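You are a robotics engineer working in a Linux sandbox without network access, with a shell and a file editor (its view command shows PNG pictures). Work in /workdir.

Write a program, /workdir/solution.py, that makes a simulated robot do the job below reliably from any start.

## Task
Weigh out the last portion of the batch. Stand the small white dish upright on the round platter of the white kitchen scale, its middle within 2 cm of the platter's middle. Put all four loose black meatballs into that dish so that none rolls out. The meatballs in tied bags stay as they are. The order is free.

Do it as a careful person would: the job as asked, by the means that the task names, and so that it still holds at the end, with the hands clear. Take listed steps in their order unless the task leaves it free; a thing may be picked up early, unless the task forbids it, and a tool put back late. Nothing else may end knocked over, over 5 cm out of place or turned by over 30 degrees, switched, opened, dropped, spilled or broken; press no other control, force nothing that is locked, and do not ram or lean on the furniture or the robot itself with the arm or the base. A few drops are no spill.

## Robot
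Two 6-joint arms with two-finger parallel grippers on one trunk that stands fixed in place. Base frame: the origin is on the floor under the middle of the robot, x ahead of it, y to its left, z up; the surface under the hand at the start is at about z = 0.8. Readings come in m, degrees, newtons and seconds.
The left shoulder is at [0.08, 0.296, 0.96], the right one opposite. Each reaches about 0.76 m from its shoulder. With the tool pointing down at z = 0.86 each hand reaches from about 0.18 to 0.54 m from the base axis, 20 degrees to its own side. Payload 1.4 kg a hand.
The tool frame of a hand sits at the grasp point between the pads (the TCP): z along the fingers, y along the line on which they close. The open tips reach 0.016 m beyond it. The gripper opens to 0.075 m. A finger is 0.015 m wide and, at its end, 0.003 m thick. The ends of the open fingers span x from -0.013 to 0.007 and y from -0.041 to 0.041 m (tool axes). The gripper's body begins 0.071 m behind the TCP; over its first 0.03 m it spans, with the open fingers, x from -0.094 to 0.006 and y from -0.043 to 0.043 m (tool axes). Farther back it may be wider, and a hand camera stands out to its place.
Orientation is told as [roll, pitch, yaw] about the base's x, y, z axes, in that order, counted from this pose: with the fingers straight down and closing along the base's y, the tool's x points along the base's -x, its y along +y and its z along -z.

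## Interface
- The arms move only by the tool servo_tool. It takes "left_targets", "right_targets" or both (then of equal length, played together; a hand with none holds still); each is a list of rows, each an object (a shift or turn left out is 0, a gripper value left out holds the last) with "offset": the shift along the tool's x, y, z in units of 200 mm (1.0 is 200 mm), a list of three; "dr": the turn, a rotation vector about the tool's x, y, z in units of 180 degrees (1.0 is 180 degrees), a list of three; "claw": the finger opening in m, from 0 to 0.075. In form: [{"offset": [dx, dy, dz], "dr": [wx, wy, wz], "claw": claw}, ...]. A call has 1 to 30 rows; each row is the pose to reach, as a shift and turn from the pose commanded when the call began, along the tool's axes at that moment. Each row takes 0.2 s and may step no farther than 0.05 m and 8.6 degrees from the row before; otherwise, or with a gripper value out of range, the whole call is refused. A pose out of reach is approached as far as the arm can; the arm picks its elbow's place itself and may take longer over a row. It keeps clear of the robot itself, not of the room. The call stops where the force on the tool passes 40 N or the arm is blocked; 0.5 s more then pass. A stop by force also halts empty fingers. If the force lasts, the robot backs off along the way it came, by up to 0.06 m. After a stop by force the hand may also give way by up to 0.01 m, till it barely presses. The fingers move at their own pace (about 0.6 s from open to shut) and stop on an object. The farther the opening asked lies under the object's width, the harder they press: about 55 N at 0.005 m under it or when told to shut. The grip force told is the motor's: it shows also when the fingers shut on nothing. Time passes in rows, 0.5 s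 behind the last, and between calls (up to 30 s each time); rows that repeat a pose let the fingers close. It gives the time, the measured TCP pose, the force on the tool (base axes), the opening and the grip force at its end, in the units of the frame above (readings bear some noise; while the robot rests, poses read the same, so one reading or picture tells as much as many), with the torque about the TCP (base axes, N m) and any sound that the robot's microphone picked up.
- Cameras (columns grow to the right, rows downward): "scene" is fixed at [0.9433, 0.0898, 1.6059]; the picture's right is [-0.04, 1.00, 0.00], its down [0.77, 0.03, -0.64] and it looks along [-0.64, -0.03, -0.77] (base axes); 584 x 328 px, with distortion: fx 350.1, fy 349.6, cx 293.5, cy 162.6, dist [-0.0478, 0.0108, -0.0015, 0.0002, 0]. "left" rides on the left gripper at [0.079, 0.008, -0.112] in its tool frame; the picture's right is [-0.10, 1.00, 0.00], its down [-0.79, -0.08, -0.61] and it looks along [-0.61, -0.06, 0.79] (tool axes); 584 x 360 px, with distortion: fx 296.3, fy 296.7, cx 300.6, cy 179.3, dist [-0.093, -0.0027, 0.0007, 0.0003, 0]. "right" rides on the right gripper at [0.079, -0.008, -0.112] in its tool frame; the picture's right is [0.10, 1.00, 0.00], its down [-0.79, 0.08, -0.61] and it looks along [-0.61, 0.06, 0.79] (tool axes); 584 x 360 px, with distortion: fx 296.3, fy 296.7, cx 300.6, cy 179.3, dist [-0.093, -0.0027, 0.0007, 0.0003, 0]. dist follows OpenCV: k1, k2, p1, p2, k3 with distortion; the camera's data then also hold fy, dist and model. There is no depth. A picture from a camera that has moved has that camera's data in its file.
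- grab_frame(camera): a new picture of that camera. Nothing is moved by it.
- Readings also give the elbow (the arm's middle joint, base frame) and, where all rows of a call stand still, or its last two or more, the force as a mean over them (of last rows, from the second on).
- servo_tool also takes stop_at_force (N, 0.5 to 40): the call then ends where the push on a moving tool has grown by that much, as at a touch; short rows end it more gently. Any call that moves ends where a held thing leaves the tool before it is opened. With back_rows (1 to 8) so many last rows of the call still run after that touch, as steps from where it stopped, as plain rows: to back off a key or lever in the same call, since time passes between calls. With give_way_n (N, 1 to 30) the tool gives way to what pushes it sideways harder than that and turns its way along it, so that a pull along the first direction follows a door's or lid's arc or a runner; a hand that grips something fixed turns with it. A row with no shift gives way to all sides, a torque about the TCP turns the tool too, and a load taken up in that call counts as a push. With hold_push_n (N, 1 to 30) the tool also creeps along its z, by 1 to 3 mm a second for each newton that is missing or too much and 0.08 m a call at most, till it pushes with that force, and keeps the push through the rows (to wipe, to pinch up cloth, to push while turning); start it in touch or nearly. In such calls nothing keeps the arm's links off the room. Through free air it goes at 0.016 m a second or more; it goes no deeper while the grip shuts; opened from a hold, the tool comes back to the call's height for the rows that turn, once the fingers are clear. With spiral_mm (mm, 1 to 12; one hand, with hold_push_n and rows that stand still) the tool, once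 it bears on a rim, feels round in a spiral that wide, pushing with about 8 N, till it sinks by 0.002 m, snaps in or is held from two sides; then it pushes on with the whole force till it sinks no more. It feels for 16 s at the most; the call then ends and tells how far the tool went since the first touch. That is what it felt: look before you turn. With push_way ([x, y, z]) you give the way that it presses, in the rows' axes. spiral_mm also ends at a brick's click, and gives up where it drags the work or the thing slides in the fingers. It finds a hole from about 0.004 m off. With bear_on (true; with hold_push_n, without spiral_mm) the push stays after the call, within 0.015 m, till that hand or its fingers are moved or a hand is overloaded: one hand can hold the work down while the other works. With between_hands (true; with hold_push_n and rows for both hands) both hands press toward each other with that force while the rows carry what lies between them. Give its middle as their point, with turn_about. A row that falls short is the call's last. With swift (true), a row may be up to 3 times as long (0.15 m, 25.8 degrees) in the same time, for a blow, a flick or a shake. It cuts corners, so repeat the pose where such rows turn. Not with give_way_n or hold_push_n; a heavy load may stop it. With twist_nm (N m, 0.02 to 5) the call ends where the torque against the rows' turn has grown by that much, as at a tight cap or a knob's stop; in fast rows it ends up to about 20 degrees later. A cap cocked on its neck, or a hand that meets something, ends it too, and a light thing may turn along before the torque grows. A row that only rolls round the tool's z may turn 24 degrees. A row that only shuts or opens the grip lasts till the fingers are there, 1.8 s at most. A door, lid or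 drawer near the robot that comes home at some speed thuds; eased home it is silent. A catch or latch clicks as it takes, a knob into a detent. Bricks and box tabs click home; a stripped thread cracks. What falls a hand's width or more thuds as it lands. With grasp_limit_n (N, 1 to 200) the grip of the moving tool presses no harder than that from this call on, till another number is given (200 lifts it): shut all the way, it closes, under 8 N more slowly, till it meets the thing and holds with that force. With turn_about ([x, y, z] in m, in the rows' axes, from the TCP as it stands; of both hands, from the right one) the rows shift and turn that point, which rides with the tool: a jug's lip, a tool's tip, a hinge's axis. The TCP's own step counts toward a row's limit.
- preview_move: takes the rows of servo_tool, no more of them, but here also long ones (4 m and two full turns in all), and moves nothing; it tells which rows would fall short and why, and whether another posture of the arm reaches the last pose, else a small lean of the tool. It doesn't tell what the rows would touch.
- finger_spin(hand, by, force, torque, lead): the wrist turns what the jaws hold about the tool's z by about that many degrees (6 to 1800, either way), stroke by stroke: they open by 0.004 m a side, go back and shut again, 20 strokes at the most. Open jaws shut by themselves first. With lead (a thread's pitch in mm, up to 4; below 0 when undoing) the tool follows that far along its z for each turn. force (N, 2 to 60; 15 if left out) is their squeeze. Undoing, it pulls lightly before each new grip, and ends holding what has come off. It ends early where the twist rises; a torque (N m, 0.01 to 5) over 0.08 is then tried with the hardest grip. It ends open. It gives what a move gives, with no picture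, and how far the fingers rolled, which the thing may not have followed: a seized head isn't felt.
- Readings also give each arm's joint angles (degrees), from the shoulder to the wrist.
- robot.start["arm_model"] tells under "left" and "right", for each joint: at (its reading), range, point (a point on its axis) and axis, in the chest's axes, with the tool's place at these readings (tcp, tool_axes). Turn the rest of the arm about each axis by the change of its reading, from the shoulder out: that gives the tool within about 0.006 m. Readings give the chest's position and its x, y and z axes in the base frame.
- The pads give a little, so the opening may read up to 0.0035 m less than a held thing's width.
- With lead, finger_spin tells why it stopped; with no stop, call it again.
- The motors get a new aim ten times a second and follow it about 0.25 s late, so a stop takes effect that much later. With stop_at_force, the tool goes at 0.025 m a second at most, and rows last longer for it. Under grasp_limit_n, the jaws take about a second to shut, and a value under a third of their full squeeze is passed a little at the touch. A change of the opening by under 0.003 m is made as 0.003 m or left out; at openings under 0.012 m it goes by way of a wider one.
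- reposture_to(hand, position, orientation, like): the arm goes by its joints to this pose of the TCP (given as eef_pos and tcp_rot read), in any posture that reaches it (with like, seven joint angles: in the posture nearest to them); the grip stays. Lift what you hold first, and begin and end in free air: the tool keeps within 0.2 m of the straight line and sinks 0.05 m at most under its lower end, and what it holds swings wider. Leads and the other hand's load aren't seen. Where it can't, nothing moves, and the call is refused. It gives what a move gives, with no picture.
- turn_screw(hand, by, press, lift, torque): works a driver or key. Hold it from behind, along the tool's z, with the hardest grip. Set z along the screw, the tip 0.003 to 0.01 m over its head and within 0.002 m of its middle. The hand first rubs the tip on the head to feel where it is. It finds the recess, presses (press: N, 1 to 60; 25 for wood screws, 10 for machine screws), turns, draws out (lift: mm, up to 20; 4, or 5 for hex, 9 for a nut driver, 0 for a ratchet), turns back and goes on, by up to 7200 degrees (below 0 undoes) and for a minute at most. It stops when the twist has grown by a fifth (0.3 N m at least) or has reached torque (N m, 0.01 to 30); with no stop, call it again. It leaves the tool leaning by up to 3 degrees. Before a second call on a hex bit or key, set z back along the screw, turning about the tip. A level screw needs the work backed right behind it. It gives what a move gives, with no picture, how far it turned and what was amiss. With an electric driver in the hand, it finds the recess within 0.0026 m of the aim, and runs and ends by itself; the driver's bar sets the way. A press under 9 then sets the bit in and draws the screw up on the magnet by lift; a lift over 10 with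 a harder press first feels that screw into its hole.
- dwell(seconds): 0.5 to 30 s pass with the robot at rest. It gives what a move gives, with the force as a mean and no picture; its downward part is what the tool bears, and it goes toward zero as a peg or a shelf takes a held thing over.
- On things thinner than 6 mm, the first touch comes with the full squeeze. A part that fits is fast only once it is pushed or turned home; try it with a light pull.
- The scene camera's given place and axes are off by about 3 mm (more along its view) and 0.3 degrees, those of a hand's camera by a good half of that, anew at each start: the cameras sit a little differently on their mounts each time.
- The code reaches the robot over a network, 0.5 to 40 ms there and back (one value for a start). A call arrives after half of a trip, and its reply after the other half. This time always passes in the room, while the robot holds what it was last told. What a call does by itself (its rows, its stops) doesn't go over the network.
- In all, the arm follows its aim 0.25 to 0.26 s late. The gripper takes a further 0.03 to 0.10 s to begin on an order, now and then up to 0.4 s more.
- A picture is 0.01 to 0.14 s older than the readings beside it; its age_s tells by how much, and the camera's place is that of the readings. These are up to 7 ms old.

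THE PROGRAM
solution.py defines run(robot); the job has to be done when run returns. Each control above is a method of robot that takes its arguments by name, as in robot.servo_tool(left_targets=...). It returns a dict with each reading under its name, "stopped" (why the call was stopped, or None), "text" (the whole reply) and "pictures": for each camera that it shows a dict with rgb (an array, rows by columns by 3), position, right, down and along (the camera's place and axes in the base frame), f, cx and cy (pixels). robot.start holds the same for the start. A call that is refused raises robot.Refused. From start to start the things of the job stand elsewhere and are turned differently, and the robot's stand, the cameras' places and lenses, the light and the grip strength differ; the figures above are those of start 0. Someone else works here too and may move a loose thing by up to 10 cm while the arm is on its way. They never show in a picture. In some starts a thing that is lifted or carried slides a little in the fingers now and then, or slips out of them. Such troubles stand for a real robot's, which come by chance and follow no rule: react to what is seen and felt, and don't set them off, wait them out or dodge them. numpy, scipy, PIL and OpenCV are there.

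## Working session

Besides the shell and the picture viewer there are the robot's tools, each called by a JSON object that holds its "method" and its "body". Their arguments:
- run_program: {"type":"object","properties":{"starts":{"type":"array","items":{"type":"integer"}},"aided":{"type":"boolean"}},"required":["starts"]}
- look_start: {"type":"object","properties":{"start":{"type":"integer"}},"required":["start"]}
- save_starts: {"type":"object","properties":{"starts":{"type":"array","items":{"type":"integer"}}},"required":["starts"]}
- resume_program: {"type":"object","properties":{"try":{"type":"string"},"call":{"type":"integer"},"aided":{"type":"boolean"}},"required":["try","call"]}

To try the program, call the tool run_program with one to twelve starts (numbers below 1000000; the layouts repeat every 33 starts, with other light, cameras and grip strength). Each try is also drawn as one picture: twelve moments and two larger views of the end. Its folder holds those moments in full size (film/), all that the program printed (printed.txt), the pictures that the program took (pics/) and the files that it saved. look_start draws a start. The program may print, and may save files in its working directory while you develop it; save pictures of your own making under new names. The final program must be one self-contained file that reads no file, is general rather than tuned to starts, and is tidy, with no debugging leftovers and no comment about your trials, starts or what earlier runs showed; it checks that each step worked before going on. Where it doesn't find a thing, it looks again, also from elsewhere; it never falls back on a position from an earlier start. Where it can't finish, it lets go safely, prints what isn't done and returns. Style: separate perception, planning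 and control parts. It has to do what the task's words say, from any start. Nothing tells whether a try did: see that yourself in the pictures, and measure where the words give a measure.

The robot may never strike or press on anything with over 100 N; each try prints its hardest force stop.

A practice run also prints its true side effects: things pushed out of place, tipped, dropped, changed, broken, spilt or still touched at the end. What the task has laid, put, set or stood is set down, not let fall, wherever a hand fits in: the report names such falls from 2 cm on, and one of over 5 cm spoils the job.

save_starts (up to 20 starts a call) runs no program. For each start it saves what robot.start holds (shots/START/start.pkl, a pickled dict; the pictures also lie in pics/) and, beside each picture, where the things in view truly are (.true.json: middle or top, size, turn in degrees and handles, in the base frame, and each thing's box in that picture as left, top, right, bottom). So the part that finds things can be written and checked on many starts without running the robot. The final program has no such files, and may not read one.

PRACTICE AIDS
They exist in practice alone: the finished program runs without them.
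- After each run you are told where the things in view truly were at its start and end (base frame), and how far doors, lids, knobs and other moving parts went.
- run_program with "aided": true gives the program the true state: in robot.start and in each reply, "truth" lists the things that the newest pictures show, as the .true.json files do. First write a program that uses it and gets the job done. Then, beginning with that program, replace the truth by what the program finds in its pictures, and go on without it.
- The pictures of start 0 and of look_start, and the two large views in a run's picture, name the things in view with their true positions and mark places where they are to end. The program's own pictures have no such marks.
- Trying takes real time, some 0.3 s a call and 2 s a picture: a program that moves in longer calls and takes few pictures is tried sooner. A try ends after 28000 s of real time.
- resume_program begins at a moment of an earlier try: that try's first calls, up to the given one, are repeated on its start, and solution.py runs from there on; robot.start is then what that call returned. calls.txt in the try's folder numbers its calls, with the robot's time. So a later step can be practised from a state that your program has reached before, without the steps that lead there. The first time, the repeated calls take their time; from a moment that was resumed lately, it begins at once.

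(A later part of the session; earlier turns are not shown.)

```bash
cd /workdir/dev; ls; wc -l src/*; cat build.sh; cat src/a_base.py src/b_perception.py
```

```text
an10.py
an4.py
an5.py
an6.py
an7.py
an8.py
an9.py
ba.pkl
ba.py
build.sh
cam.py
common.py
debug_tail.py
dishes.pkl
e1.py
e2.py
e3.py
e4.py
e5.py
e6.py
e7.py
ed.py
errfit.py
g1.py
g2.py
g3.py
kin.py
mini.py
mkres.py
mot.py
o.txt
plot.py
prep.pkl
prep.py
show.py
src
src_bak_045
src_bak_056
src_bak_097
src_v1
src_v2
swap.pkl
t_balls.py
t_bg.py
t_bg2.py
t_box.py
t_box2.py
t_c10.py
t_c11.py
t_c4.py
t_c5.py
t_c6.py
t_c7.py
t_c8.py
t_c9.py
t_cache.py
t_count.py
t_count2.py
t_count3.py
t_dish.py
t_disp.py
t_drift.py
t_edge.py
t_end.py
t_end2.py
t_end3.py
t_end4.py
t_end5.py
t_final.py
t_flop.py
t_g2.py
t_grip.py
t_grip2.py
t_grip3.py
t_grip4.py
t_grip5.py
t_grip6.py
t_grip7.py
t_held.py
t_hist.py
t_inn.py
t_loose.py
t_order.py
t_plan.py
t_poll.py
t_refit.py
t_search.py
t_seq.py
t_serve.py
t_sign.py
t_sq.py
t_stray.py
t_stray2.py
t_tilt.py
t_tour.py
t_v.py
v1.py
x_axes.py
x_grip.py
x_grip2.py
x_res.py
x_rule.py
x_t.py
x_twice.py
  211 src/a_base.py
  340 src/b_perception.py
  239 src/c_eyes.py
  216 src/d_planning.py
  116 src/e_control.py
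  310 src/f_job.py
 1432 total
#!/bin/bash
cd /workdir/dev
python3 - "$@" <<'P'
import sys,glob
parts=[open(f).read().strip('\n') for f in sorted(glob.glob('src/*.py'))]
s='\n\n\n'.join(parts)+'\n'
if 'final' not in sys.argv: s+=open('debug_tail.py').read()
for extra in sys.argv[1:]:
    if extra.endswith('.py'): s+=open(extra).read()
compile(s,'solution.py','exec'); open('../solution.py','w').write(s); print(len(s.split('\n')),'lines')
P
"""Stand the small dish on the scale's platter and set the four loose meatballs into it.

The left arm does the job and the right arm stays out of its way. The parts are:
  models      the shapes of the things and of the hand, and the arm's kinematics
  perception  finds the things in pictures and learns how far the arm's readings are off
  planning    picks reachable grips and paths that keep clear of the things
  control     moves an arm through the play of its joints
  job         looks, does the next step, checks it, and repeats
Lengths are in metres, joint angles in degrees, and places in the base frame.
"""
import copy
import itertools
from collections import namedtuple

import cv2
import numpy as np
from scipy import fft
from scipy.spatial.transform import Rotation

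# ======================================================================== models

TABLE = 0.8
UP = np.array([0.0, 0.0, 1.0])
DOWN_POSE = np.diag([-1.0, 1.0, -1.0])
WORK_AREA = ((0.18, 0.98), (-0.45, 0.44))
SIDE_LIMIT, SIDE_HEIGHT = 0.4, 0.94
REACH = 0.7
PARKING = np.array([0.27, -0.4, 1.0])
NO_POINTS = np.zeros((0, 3))
SHOULDER = np.eye(6)[1]

BALL_COUNT = 4
BALL_RADIUS = 0.013
DISH_RADIUS, DISH_HEIGHT = 0.042, 0.03
DISH_WALL, DISH_FLOOR = 0.0025, 0.008
DISH_SECTION = np.array([(0, 0.0068), (0.0285, 0.0068), (0.0358, 0.0145), (0.0392, 0.022), (0.0408, 0.029)])
PLATTER_RADIUS, PLATTER_HEIGHT = 0.0697, 0.0378
SCALE_BOX, SCALE_OFFSET, SCALE_HEIGHT = (0.114, 0.08, 0.02), -0.035, 0.032
KEYS_BOX, KEYS_OFFSET = (0.028, 0.095, 0.01), -0.116
TRAY_BOX, TRAY_OPENING, TRAY_HEIGHT = (0.1628, 0.1113, 0.0415), (0.1502, 0.0977, 0.029), 0.048
TRAY_SECTION = np.array([(0, 0.046), (0.002, 0.0485), (0.014, 0.0485), (0.024, 0.005), (0.028, 0.0)])
TRAY_FLOOR = 0.0015

# A finger in the tool frame: z, x of its far edge, thickness. Its near face is flat.
FINGER = np.array([(0.016, -0.005, 0.0025), (0.0, -0.017, 0.0045), (-0.012, -0.026, 0.0065),
                   (-0.03, -0.039, 0.014), (-0.05, -0.062, 0.022), (-0.064, -0.094, 0.023)])
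FINGER_FACE = 0.0065
FULLY_OPEN = 0.075

# Where a ball's centre and the dish's rim lie in the tool frame when they are held. The dish is
# pinched by the thin top of its wall alone, since the wall thickens to a wedge farther down.
BALL_GRIP, RIM_GRIP = np.array([-0.002, 0.0, 0.009]), np.array([-0.002, 0.0, 0.006])
RIM_POINT, RIM_SLOPE = np.array([DISH_RADIUS - DISH_WALL / 2, 0.0, DISH_HEIGHT]), 10.0


def unit(v):
    return v / np.maximum(np.linalg.norm(v, axis=-1, keepdims=True), 1e-12)


def turn(rotvec):
    """Rotation matrices of rotation vectors in degrees."""
    rotvec = np.asarray(rotvec, float)
    matrices = Rotation.from_rotvec(np.radians(rotvec).reshape(-1, 3)).as_matrix()
    return matrices.reshape(rotvec.shape[:-1] + (3, 3))


def turn_about(axis, degrees):
    return turn(np.asarray(degrees, float)[..., None] * np.eye(3)[axis])


def rotvec_of(matrix):
    """Rotation vectors in radians."""
    return Rotation.from_matrix(matrix.reshape(-1, 3, 3)).as_rotvec().reshape(matrix.shape[:-1])


def tool_axes(heading, pitch, lean=0.0):
    """The tool's axes with the fingers swung forward by pitch and sideways by lean."""
    return turn_about(2, heading) @ turn_about(0, lean) @ turn_about(1, -np.asarray(pitch)) @ DOWN_POSE


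def axes_of(pose):
    """A thing's pose is x, y, z of its foot, its tilt about x and y, and its yaw."""
    return turn([pose[3], pose[4], 0.0]) @ turn_about(2, pose[5])


def to_base(pose, points):
    return points @ axes_of(pose).T + pose[:3]


def to_local(pose, points):
    return (points - pose[:3]) @ axes_of(pose)


def standing(x, y, z=TABLE, yaw=0.0):
    return np.array([x, y, z, 0.0, 0.0, yaw])


def box_distance(xy, box):
    """Signed distance from a rounded rectangle given as half length, half width, corner radius."""
    d = np.abs(xy[..., :2]) - (np.array(box[:2]) - box[2])
    return np.linalg.norm(np.maximum(d, 0), axis=-1) + np.minimum(d.max(-1), 0) - box[2]


def section_distance(a, b, section):
    """Distance of the points (a, b) from a polyline."""
    best = np.full(np.shape(a), np.inf)
    for start, step in zip(section[:-1], np.diff(section, axis=0)):
        da, db = a - start[0], b - start[1]
        t = np.clip((da * step[0] + db * step[1]) / (step @ step), 0, 1)
        best = np.minimum(best, np.hypot(da - t * step[0], db - t * step[1]))
    return best


def finger_points(opening, levels):
    """Points on both fingers in the tool frame, as [finger, level, point, xyz]."""
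    far = np.interp(-levels, -FINGER[:, 0], FINGER[:, 1])
    thick = np.interp(-levels, -FINGER[:, 0], FINGER[:, 2])
    across = np.array([0, 0.5, 1, 0, 0.5, 1])
    outer = np.array([0, 0, 0, 1, 1, 0.8])
    x = FINGER_FACE + (far - FINGER_FACE)[:, None] * across
    y = opening / 2 + thick[:, None] * outer
    finger = np.stack([x, y, np.broadcast_to(levels[:, None], x.shape)], -1)
    return np.stack([finger, finger * [1, -1, 1]])


def hand_points(opening):
    """Points on the fingers, the gripper's body and the camera with its stalk, in the tool frame."""
    body = [(x, y, z) for x in (-0.094, -0.044, 0.0065) for y in np.linspace(-0.055, 0.055, 7)
            for z in (-0.07, -0.09)]
    stalk = [(x, 0.005, -0.125) for x in np.linspace(-0.01, 0.07, 7)]
    camera = [(0.086 + x, 0.009 + y, -0.121 + z) for x in (-0.015, 0, 0.015) for y in (-0.015, 0.015)
              for z in (-0.015, 0, 0.015)]
    fingers = finger_points(opening, np.linspace(0.016, -0.064, 15)).reshape(-1, 3)
    return np.vstack([fingers, body, stalk, camera])


def arm_parts(kinematics, joints, opening):
    """The links, the gripper and the fingers of an arm, each as points of a convex body."""
    tcp, tool, _, knuckles = kinematics.chain(joints)
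    corners = np.vstack([np.eye(3), -np.eye(3)])
    links = [np.vstack([a + 0.06 * corners, b + 0.06 * corners]) for a, b in zip(knuckles[:-1], knuckles[1:])]
    return links + [hand_points(opening) @ tool.T + tcp]


class Kinematics:
    """An arm as its readings tell it. Every method takes one set of joint angles or a batch."""

    ELBOW_LEAST = 27.0
    HOME = np.array([0.0, 27.0, 93.0, 60.0, 90.0, 0.0])

    def __init__(self, start, hand):
        model = start['arm_model'][hand]
        chest, origin = np.array(start['chest axes'], float).T, np.array(start['chest position'])
        self.used = [i for i, axis in enumerate(model['axis']) if any(axis)]
        self.at = np.array(model['at'])[self.used]
        self.points = np.array(model['point'])[self.used] @ chest.T + origin
        self.axes = unit(np.array(model['axis'])[self.used] @ chest.T)
        self.tcp = chest @ np.array(model['tcp']) + origin
        self.tool = Rotation.from_matrix(chest @ np.array(model['tool_axes']).T).as_matrix()
        self.low, self.high = (np.array(model['range'], float)[self.used] + [4.0, -4.0]).T
        self.low[2] = self.ELBOW_LEAST

    def chain(self, q):
        """The TCP, the tool's axes, and each joint's axis and point."""
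        turns = turn((q - self.at)[..., None] * self.axes)
        rot, shift, axes, points = np.eye(3), np.zeros(q.shape[:-1] + (3,)), [], []
        for i, point in enumerate(self.points):
            points.append(rot @ point + shift)
            rot = rot @ turns[..., i, :, :]
            shift = points[-1] - rot @ point
            axes.append(rot @ self.axes[i])
        return rot @ self.tcp + shift, rot @ self.tool, np.stack(axes, -2), np.stack(points, -2)

    def forward(self, q):
        return self.chain(q)[:2]

    def inverse(self, position, axes, seed=None):
        """Joint angles for tool poses, and whether each pose is within reach."""
        q = np.broadcast_to(self.HOME if seed is None else seed, np.shape(position)[:-1] + (6,)).copy()
        for _ in range(40):
            tcp, tool, joint_axes, joint_points = self.chain(q)
            error = np.concatenate([position - tcp, 0.2 * rotvec_of(axes @ np.swapaxes(tool, -1, -2))], -1)
            reached = np.linalg.norm(error, axis=-1) < 2e-4
            if reached.all():
                break
            rows = np.concatenate([np.cross(joint_axes, tcp[..., None, :] - joint_points), 0.2 * joint_axes], -1)
            normal = rows @ np.swapaxes(rows, -1, -2) + 1e-5 * np.eye(6)
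            step = np.degrees(np.linalg.solve(normal, rows @ error[..., None])[..., 0])
            step /= np.maximum(1, np.abs(step).max(-1, keepdims=True) / 20)
            q = np.clip(q + step, self.low, self.high)
        return q, reached

    def at_ease(self, q):
        """Whether joint angles leave some travel for corrections."""
        margin = np.array([3.0, 3.0, 9.0, 3.0, 3.0, 6.0])
        return np.all((q > self.low + margin) & (q < self.high - margin), -1)

    def corrected(self, offsets, shift, twist):
        """The arm with offsets on its joints' readings, a shift of the whole and a twist of the tool."""
        arm = copy.copy(self)
        arm.at = self.at - offsets
        shift = shift + self.forward(self.HOME)[0] - arm.forward(self.HOME)[0]
        arm.points, arm.tcp, arm.tool = self.points + shift, self.tcp + shift, self.tool @ turn(twist)
        return arm

    def heading(self, position):
        """The direction from the shoulder to a place."""
        d = np.asarray(position) - self.points[0]
        return np.degrees(np.arctan2(d[..., 1], d[..., 0]))


# ==================================================================== perception

# Edge points of a thing in its own frame. Seen from the camera along a tangent, the right side is
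# the darker one where the sign is 1, the lighter one where it is -1, and either where it is 0.
Outline = namedtuple('Outline', 'points tangents signs')


def join(*outlines):
    return Outline(*(np.concatenate(part) for part in zip(*outlines)))


def ring(count):
    angles = (np.arange(count) + 0.5) * 2 * np.pi / count
    return np.stack([np.cos(angles), np.sin(angles), np.zeros(count)], -1)


def circle_outline(radius, z, sign, count):
    return Outline(radius * ring(count) + z * UP, np.cross(UP, ring(count)), np.full(count, sign))


def line_outline(start, end, sign, count):
    tangent = unit(np.subtract(end, start))
    return Outline(np.linspace(start, end, count), np.tile(tangent, (count, 1)), np.full(count, sign))


def box_outline(box, z, sign, spacing):
    a, b, radius = box[0] - box[2], box[1] - box[2], box[2]
    corners = circle_outline(radius, z, sign, 4 * round(np.pi * radius / 2 / spacing))
    corners.points[:, :2] += np.sign(corners.points[:, :2]) * [a, b]
    sides = [line_outline((s * a, s * box[1], z), (-s * a, s * box[1], z), sign, round(2 * a / spacing))
             for s in (-1, 1)]
    ends = [line_outline((s * box[0], -s * b, z), (s * box[0], s * b, z), sign, round(2 * b / spacing))
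            for s in (-1, 1)]
    return join(corners, *sides, *ends)


def key_strip_outline(z=0.0286):
    return join(line_outline((-0.129, -0.07, z), (-0.129, 0.066, z), 1, 36),
                line_outline((-0.1025, -0.07, z), (-0.1025, 0.066, z), -1, 36),
                line_outline((-0.124, 0.003, z), (-0.107, 0.003, z), 1, 8),
                line_outline((-0.124, 0.064, z), (-0.107, 0.064, z), -1, 6),
                line_outline((-0.124, -0.0735, z), (-0.107, -0.0735, z), -1, 8))


def fingertip_outline():
    """The edges of the open fingers as the hand's camera sees them, in the tool frame."""
    corners = np.array([(0.0065, 0.044, -0.012), (0.0065, 0.04, 0.0145), (0.004, 0.0378, 0.0155),
                        (-0.0065, 0.0375, 0.014), (-0.026, 0.0375, -0.012)])
    return join(*(line_outline(a * (1, side, 1), b * (1, side, 1), -side, count)
                  for side in (1, -1) for a, b, count in zip(corners[:-1], corners[1:], (12, 3, 8, 8))))


OUTLINES = {
    'tray': join(box_outline(TRAY_BOX, 0.046, 1, 0.011), box_outline(TRAY_BOX, 0.046, 0, 0.016),
                 box_outline(TRAY_OPENING, TRAY_HEIGHT, -1, 0.011)),
    'scale': join(circle_outline(PLATTER_RADIUS, PLATTER_HEIGHT, 1, 50), key_strip_outline()),
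    'dish': circle_outline(DISH_RADIUS - DISH_WALL / 2, DISH_HEIGHT, 0, 60),
    'ball': circle_outline(BALL_RADIUS, 0.0, 0, 32),
    'fingers': fingertip_outline(),
}
ROUGHNESS = {'tray': 0.0005, 'scale': 0.0005, 'dish': 0.001, 'ball': 0.0012, 'fingers': 0.0002}
RIMS = {'tray': (TRAY_OPENING, 0.013, TRAY_HEIGHT), 'dish': ((DISH_RADIUS - DISH_WALL,) * 3, DISH_WALL, DISH_HEIGHT)}


class View:
    """One picture with its camera. A hand's picture has the arm's joint readings and is placed in the tool frame."""

    def __init__(self, picture, joints=None):
        self.joints = joints
        self.position = np.array(picture['position'], float)
        self.axes = Rotation.from_matrix(np.array([picture[k] for k in ('right', 'down', 'along')]).T).as_matrix()
        self.focal = np.array([picture['f'], picture.get('fy', picture['f'])])
        self.centre = np.array([picture['cx'], picture['cy']])
        self.dist = np.array(picture.get('dist', np.zeros(5)), float)
        self.light = np.log(picture['rgb'].astype(np.float32).mean(2) + 15)
        self.free = np.zeros(self.light.shape, np.uint8)
        self.free[2:-2, 2:-2] = 1

    def placed(self, position, axes):
        view = copy.copy(self)
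        view.position, view.axes = position, axes
        return view

    def project(self, points):
        local = (points - self.position) @ self.axes
        depth = np.maximum(local[..., 2], 1e-4)
        x, y = local[..., 0] / depth, local[..., 1] / depth
        r2 = np.minimum(x * x + y * y, 2.5)
        k1, k2, p1, p2, k3 = self.dist
        gain = 1 + r2 * (k1 + r2 * (k2 + r2 * k3))
        return np.stack([x * gain + 2 * p1 * x * y + p2 * (r2 + 2 * x * x),
                         y * gain + p1 * (r2 + 2 * y * y) + 2 * p2 * x * y], -1) * self.focal + self.centre

    def scale(self, points):
        """Pixels per metre at these points."""
        return self.focal[0] / np.linalg.norm(points - self.position, axis=-1)

    def facing(self, points):
        """Axes at these points whose z points at the camera."""
        z = unit(self.position - points)
        x = unit(np.cross(z, self.axes[:, 1]))
        return np.stack([x, np.cross(z, x), z], -1)

    def sees(self, points):
        """Whether points fall within the picture and clear of the robot."""
        return sample(self.free, self.project(points), cv2.INTER_NEAREST) > 0

    def cover(self, points, margin):
        """Leave out the part of the picture that a convex body takes up."""
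        points = points[(points - self.position) @ self.axes[:, 2] > 0.01]
        if len(points):
            hull = cv2.convexHull(np.clip(self.project(points), -4000, 4000).round().astype(np.int32))
            cv2.fillConvexPoly(self.free, hull, 0)
            cv2.polylines(self.free, [hull], True, 0, 2 * margin)

    def gradient(self, blur):
        smooth = cv2.GaussianBlur(self.light, (0, 0), blur)
        return np.dstack([cv2.Sobel(smooth, -1, 1, 0), cv2.Sobel(smooth, -1, 0, 1)]) * (blur / 8)

    def flat_slopes(self, grid, faint):
        """Slopes of brightness over a level grid, as complex numbers whose size saturates above faint."""
        flat = cv2.GaussianBlur(sample(self.light, self.project(grid)), (0, 0), 0.8)
        slope = (cv2.Sobel(flat, -1, 0, 1) + 1j * cv2.Sobel(flat, -1, 1, 0)) / 8 * self.sees(grid)
        return (slope / (np.abs(slope) + faint)).astype(np.complex64)


def sample(image, pixels, interpolation=cv2.INTER_LINEAR):
    flat = np.clip(pixels, -9999, 9999).astype(np.float32).reshape(-1, 2)
    padded = np.resize(flat, (len(flat) // 1024 + 1, 1024, 2))
    values = cv2.remap(image, padded, None, interpolation)
    return values.reshape(-1, *image.shape[2:])[:len(flat)].reshape(pixels.shape[:-1] + image.shape[2:])


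GRID_STEP = 0.002


def ground_grid(z, area=WORK_AREA):
    x, y = np.meshgrid(np.arange(*area[0], GRID_STEP), np.arange(*area[1], GRID_STEP), indexing='ij')
    return np.stack([x, y, np.full_like(x, z)], -1)


def best_place(grid, scores, foot, yaw=0.0):
    x, y, _ = grid[np.unravel_index(scores.argmax(), scores.shape)]
    return scores.max(), standing(x, y, foot, yaw)


def search_outline(view, name, yaws):
    """The score and the pose of the best fit of an outline anywhere on the table."""
    points, tangents, signs = OUTLINES[name]
    grid = ground_grid(TABLE)
    size = [cv2.getOptimalDFTSize(n + int(np.linalg.norm(points, axis=1).max() / GRID_STEP)) for n in grid.shape[:2]]
    layers = []
    for z, signed in set(zip(points[:, 2], signs != 0)):
        slopes = view.flat_slopes(grid + z * UP, 0.04)
        field = slopes if signed else slopes ** 2 / (np.abs(slopes) + 1e-6)
        layers.append(((points[:, 2] == z) & ((signs != 0) == signed), fft.fft2(field, size)))
    found = []
    for yaw in yaws:
        rot = turn_about(2, yaw).T
        cells = np.round(points @ rot / GRID_STEP).astype(int)[:, :2]
        lefts = tangents @ rot @ [1j, -1, 0]
        weights = np.where(signs == 0, lefts ** 2, signs * lefts) / len(signs)
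        total = 0
        for members, spectrum in layers:
            kernel = np.zeros(size, np.complex64)
            np.add.at(kernel, tuple(cells[members].T), weights[members])
            total = total + spectrum * np.conj(fft.fft2(kernel))
        found.append(best_place(grid, fft.ifft2(total).real[:grid.shape[0], :grid.shape[1]], TABLE, yaw))
    return max(found, key=lambda pair: pair[0])


def search_dish(view, foot, allowed):
    """The score and the pose of the ring of the dish's size whose weaker half is clearest."""
    grid = ground_grid(foot + DISH_HEIGHT)
    slopes = view.flat_slopes(grid, 0.004)
    votes = []
    for x, y, _ in ring(24):
        across = slopes * np.complex64(x - 1j * y)
        radial = np.abs(across.real) - np.abs(across.imag)
        radii = (DISH_RADIUS + np.array([-0.004, -0.002, 0, 0.002])) / GRID_STEP
        votes.append(np.max([np.roll(radial, (-round(r * x), -round(r * y)), (0, 1)) for r in radii], 0))
    return best_place(grid, np.sort(votes, 0)[:12].mean(0) * allowed(grid), foot)


def edge_strength(slope, signs):
    return np.where(signs == 0, np.abs(slope), -slope * signs)


def nearest_edges(gradient, pixels, normals, signs, reach):
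    """How far along its normal the strongest edge within reach lies from each pixel, and how clear it is."""
    offsets = reach[:, None] * np.linspace(-1, 1, 33)
    slopes = sample(gradient, pixels[:, None] + offsets[..., None] * normals[:, None], cv2.INTER_CUBIC)
    strength = edge_strength((slopes * normals[:, None]).sum(-1), signs[:, None])
    best = strength.argmax(1)
    clear = np.tanh(np.maximum(strength.max(1) - 0.005, 0) / 0.02) * (best % 32 > 0)
    return offsets[np.arange(len(best)), best], clear


def align_edges(view, pixels, normals, signs, motions):
    """The mix of the possible motions of these pixels that lays them best on edges, by random search."""
    random = np.random.default_rng(0)
    _, sizes, ways = np.linalg.svd(np.einsum('nik,ni->nk', motions, normals), full_matrices=False)
    ways = ways[sizes > np.sqrt(len(pixels)) * 0.6]
    motions = (motions @ ways.T).reshape(len(pixels) * 2, len(ways))
    mean, spread = np.zeros(len(ways)), np.eye(len(ways))
    for _ in range(14 if len(ways) else 0):
        mixes = random.multivariate_normal(mean, spread, 1200)
        moves = (mixes @ motions.T).reshape(len(mixes), -1, 2)
        blur = np.clip(0.4 * (moves * normals).sum(-1).std(0).mean(), 1.0, 6.0)
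        slopes = sample(view.gradient(blur) * view.free[..., None], pixels + moves)
        strength = np.tanh(edge_strength((slopes * normals).sum(-1), signs) / 0.1) * np.where(signs == 0, 0.7, 1)
        best = mixes[np.argsort((mixes ** 2).sum(1) * 0.7 - strength.sum(1))[:60]]
        mean, spread = best.mean(0), np.atleast_2d(np.cov(best.T)) * 1.3
    return mean @ ways


def spread_of(shift, turned):
    return np.concatenate([np.broadcast_to(shift, 3), np.broadcast_to(turned, 3)])


class Estimate:
    """A Kalman filter over the errors of the arm and the cameras, and over the poses of the things."""

    ERRORS = {'joints': np.array([0.7, 1.0, 0.8, 3.5, 1.8, 1.8]), 'arm': spread_of(0.004, 0.4),
              'mount': spread_of((0.0015, 0.0015, 0.002), 0.2), 'scene': spread_of((0.003, 0.003, 0.006), 0.3)}
    DRIFT = {'arm': spread_of(0.0016, 0.4), 'scene': spread_of(0.0002, 0.0),
             'dish': spread_of((0.0015, 0.0015, 0.0), 0.0)}
    FRESH = {'tray': spread_of((0.008, 0.008, 0.0005), (0.1, 0.1, 2.5)),
             'scale': spread_of((0.008, 0.008, 0.0005), (0.1, 0.1, 2.5)),
             'dish': spread_of((0.005, 0.005, 0.0007), (0.5, 0.5, 0.0)),
             'ball': spread_of((0.005, 0.005, 0.001), 0.0)}
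    IN_HAND = spread_of(0.005, (8.0, 8.0, 0.0))
    JOLT = spread_of(0.006, 2.0)
    ROWS = {name: i for i, name in enumerate([*ERRORS, *FRESH])}

    def __init__(self, kinematics):
        self.kinematics = kinematics
        self.state = np.zeros((len(self.ROWS), 6))
        self.cov = np.diag(np.concatenate([*self.ERRORS.values(), *self.FRESH.values()]) ** 2)
        self.known = set()

    def __getitem__(self, name):
        return self.state[self.ROWS[name]].copy()

    def place(self, name, pose, spread=None):
        """Start anew with a thing at about this pose."""
        block = slice(6 * self.ROWS[name], 6 * self.ROWS[name] + 6)
        self.state[self.ROWS[name]] = pose
        self.cov[block, :] = self.cov[:, block] = 0
        self.cov[block, block] = np.diag((self.FRESH[name] if spread is None else spread) ** 2)
        self.known.add(name)

    def loosen(self, name, spread):
        block = slice(6 * self.ROWS[name], 6 * self.ROWS[name] + 6)
        self.cov[block, block] += np.diag(spread ** 2)

    def moved(self, step):
        other = copy.copy(self)
        other.state = self.state + step.reshape(-1, 6)
        return other

    def arm(self):
        """The kinematics that tell where the tool truly is."""
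        return self.kinematics.corrected(self['joints'], self['arm'][:3], self['arm'][3:])

    def camera(self, view):
        """The view with its camera where it truly is."""
        error = self['scene' if view.joints is None else 'mount']
        position, axes = view.position + view.axes @ error[:3], view.axes @ turn(error[3:])
        if view.joints is not None:
            tcp, tool = self.arm().forward(view.joints)
            position, axes = tcp + tool @ position, tool @ axes
        return view.placed(position, axes)

    def in_sight(self, camera, points):
        """Whether the camera sees these points past the robot and past the rims of the tray and the dish."""
        visible = camera.sees(points)
        for name in self.known & set(RIMS):
            opening, width, height = RIMS[name]
            local, eye = to_local(self[name], points), to_local(self[name], camera.position)
            at_rim = local + (eye - local) * ((height - local[..., 2:]) / (eye[2] - local[..., 2:]))
            gap = box_distance(at_rim, opening)
            visible &= (local[..., 2] > height - 0.004) | np.where(box_distance(local, opening) < 0, gap < 0, gap > width)
        return visible

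    def edges(self, view, names):
        """The camera, and the points and tangents of these things' outlines in the base frame."""
        camera, points, tangents = self.camera(view), [], []
        for name in names:
            if name == 'fingers':
                origin, axes = self.arm().forward(view.joints)
            else:
                origin = self[name][:3]
                axes = camera.facing(origin) if name == 'ball' else axes_of(self[name])
            points.append(OUTLINES[name].points @ axes.T + origin)
            tangents.append(OUTLINES[name].tangents @ axes.T)
        return camera, np.vstack(points), np.vstack(tangents)

    def linearised(self, view, names, root):
        """The outlines' pixels, their normals, how root's columns move them, their visibility and their scale."""
        camera, points, tangents = self.edges(view, names)
        pixels = camera.project(points)
        normals = unit(camera.project(points + 1e-4 * tangents) - pixels)[:, ::-1] * [-1, 1]
        shifted = [self.moved(0.01 * column).edges(view, names) for column in root.T]
        motions = np.stack([(other.project(moved) - pixels) / 0.01 for other, moved, _ in shifted], -1)
        return pixels, normals, motions, self.in_sight(camera, points), camera.scale(points)

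    def fitted(self, view, names):
        """The estimate after this picture, and for each thing in sight the share of its outline that fits."""
        owners = np.concatenate([np.full(len(OUTLINES[name].signs), i) for i, name in enumerate(names)])
        signs = np.concatenate([OUTLINES[name].signs for name in names])
        roughness = np.array([ROUGHNESS[name] for name in names])[owners]
        sizes = np.sqrt(np.diag(self.cov)) + 1e-12
        values, vectors = np.linalg.eigh(self.cov / np.outer(sizes, sizes))
        root = sizes[:, None] * vectors[:, values > 1e-9] * np.sqrt(values[values > 1e-9])
        count = root.shape[1]
        pixels, normals, motions, visible, _ = self.linearised(view, names, root)
        if not visible.any():
            return self, {}
        mix = np.zeros(count + len(names))
        mix[:count] = align_edges(view, pixels[visible], normals[visible], signs[visible], motions[visible])
        pixels, normals, motions, visible, scale = self.moved(root @ mix[:count]).linearised(view, names, root)
        noise = np.hypot(0.5, roughness * scale)
        swelling = np.eye(len(names))[owners] * noise[:, None] * 0.7
        rows = np.hstack([np.einsum('nik,ni->nk', motions, normals), swelling])
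        gradient, origin = view.gradient(0.9), mix.copy()
        for slack in (3.0, 2.0, 1.0, 1.0):
            shift = rows @ (mix - origin)
            offsets, clear = nearest_edges(gradient, pixels + shift[:, None] * normals, normals, signs, slack + 2 * noise)
            target = offsets + rows @ mix
            for _ in range(3):
                misfit = (target - rows @ mix) / noise
                weights = 0.3 * visible * clear / (1 + misfit ** 2) / noise ** 2
                information = np.eye(len(mix)) + rows.T @ (rows * weights[:, None])
                mix = np.linalg.solve(information, rows.T @ (weights * target))
        result = self.moved(root @ mix[:count])
        result.cov = root @ np.linalg.inv(information)[:count, :count] @ root.T
        fits = clear * (np.abs(misfit) < 1.5)
        return result, {name: fits[visible & (owners == i)].mean() for i, name in enumerate(names)
                        if visible[owners == i].mean() > 0.3}
```

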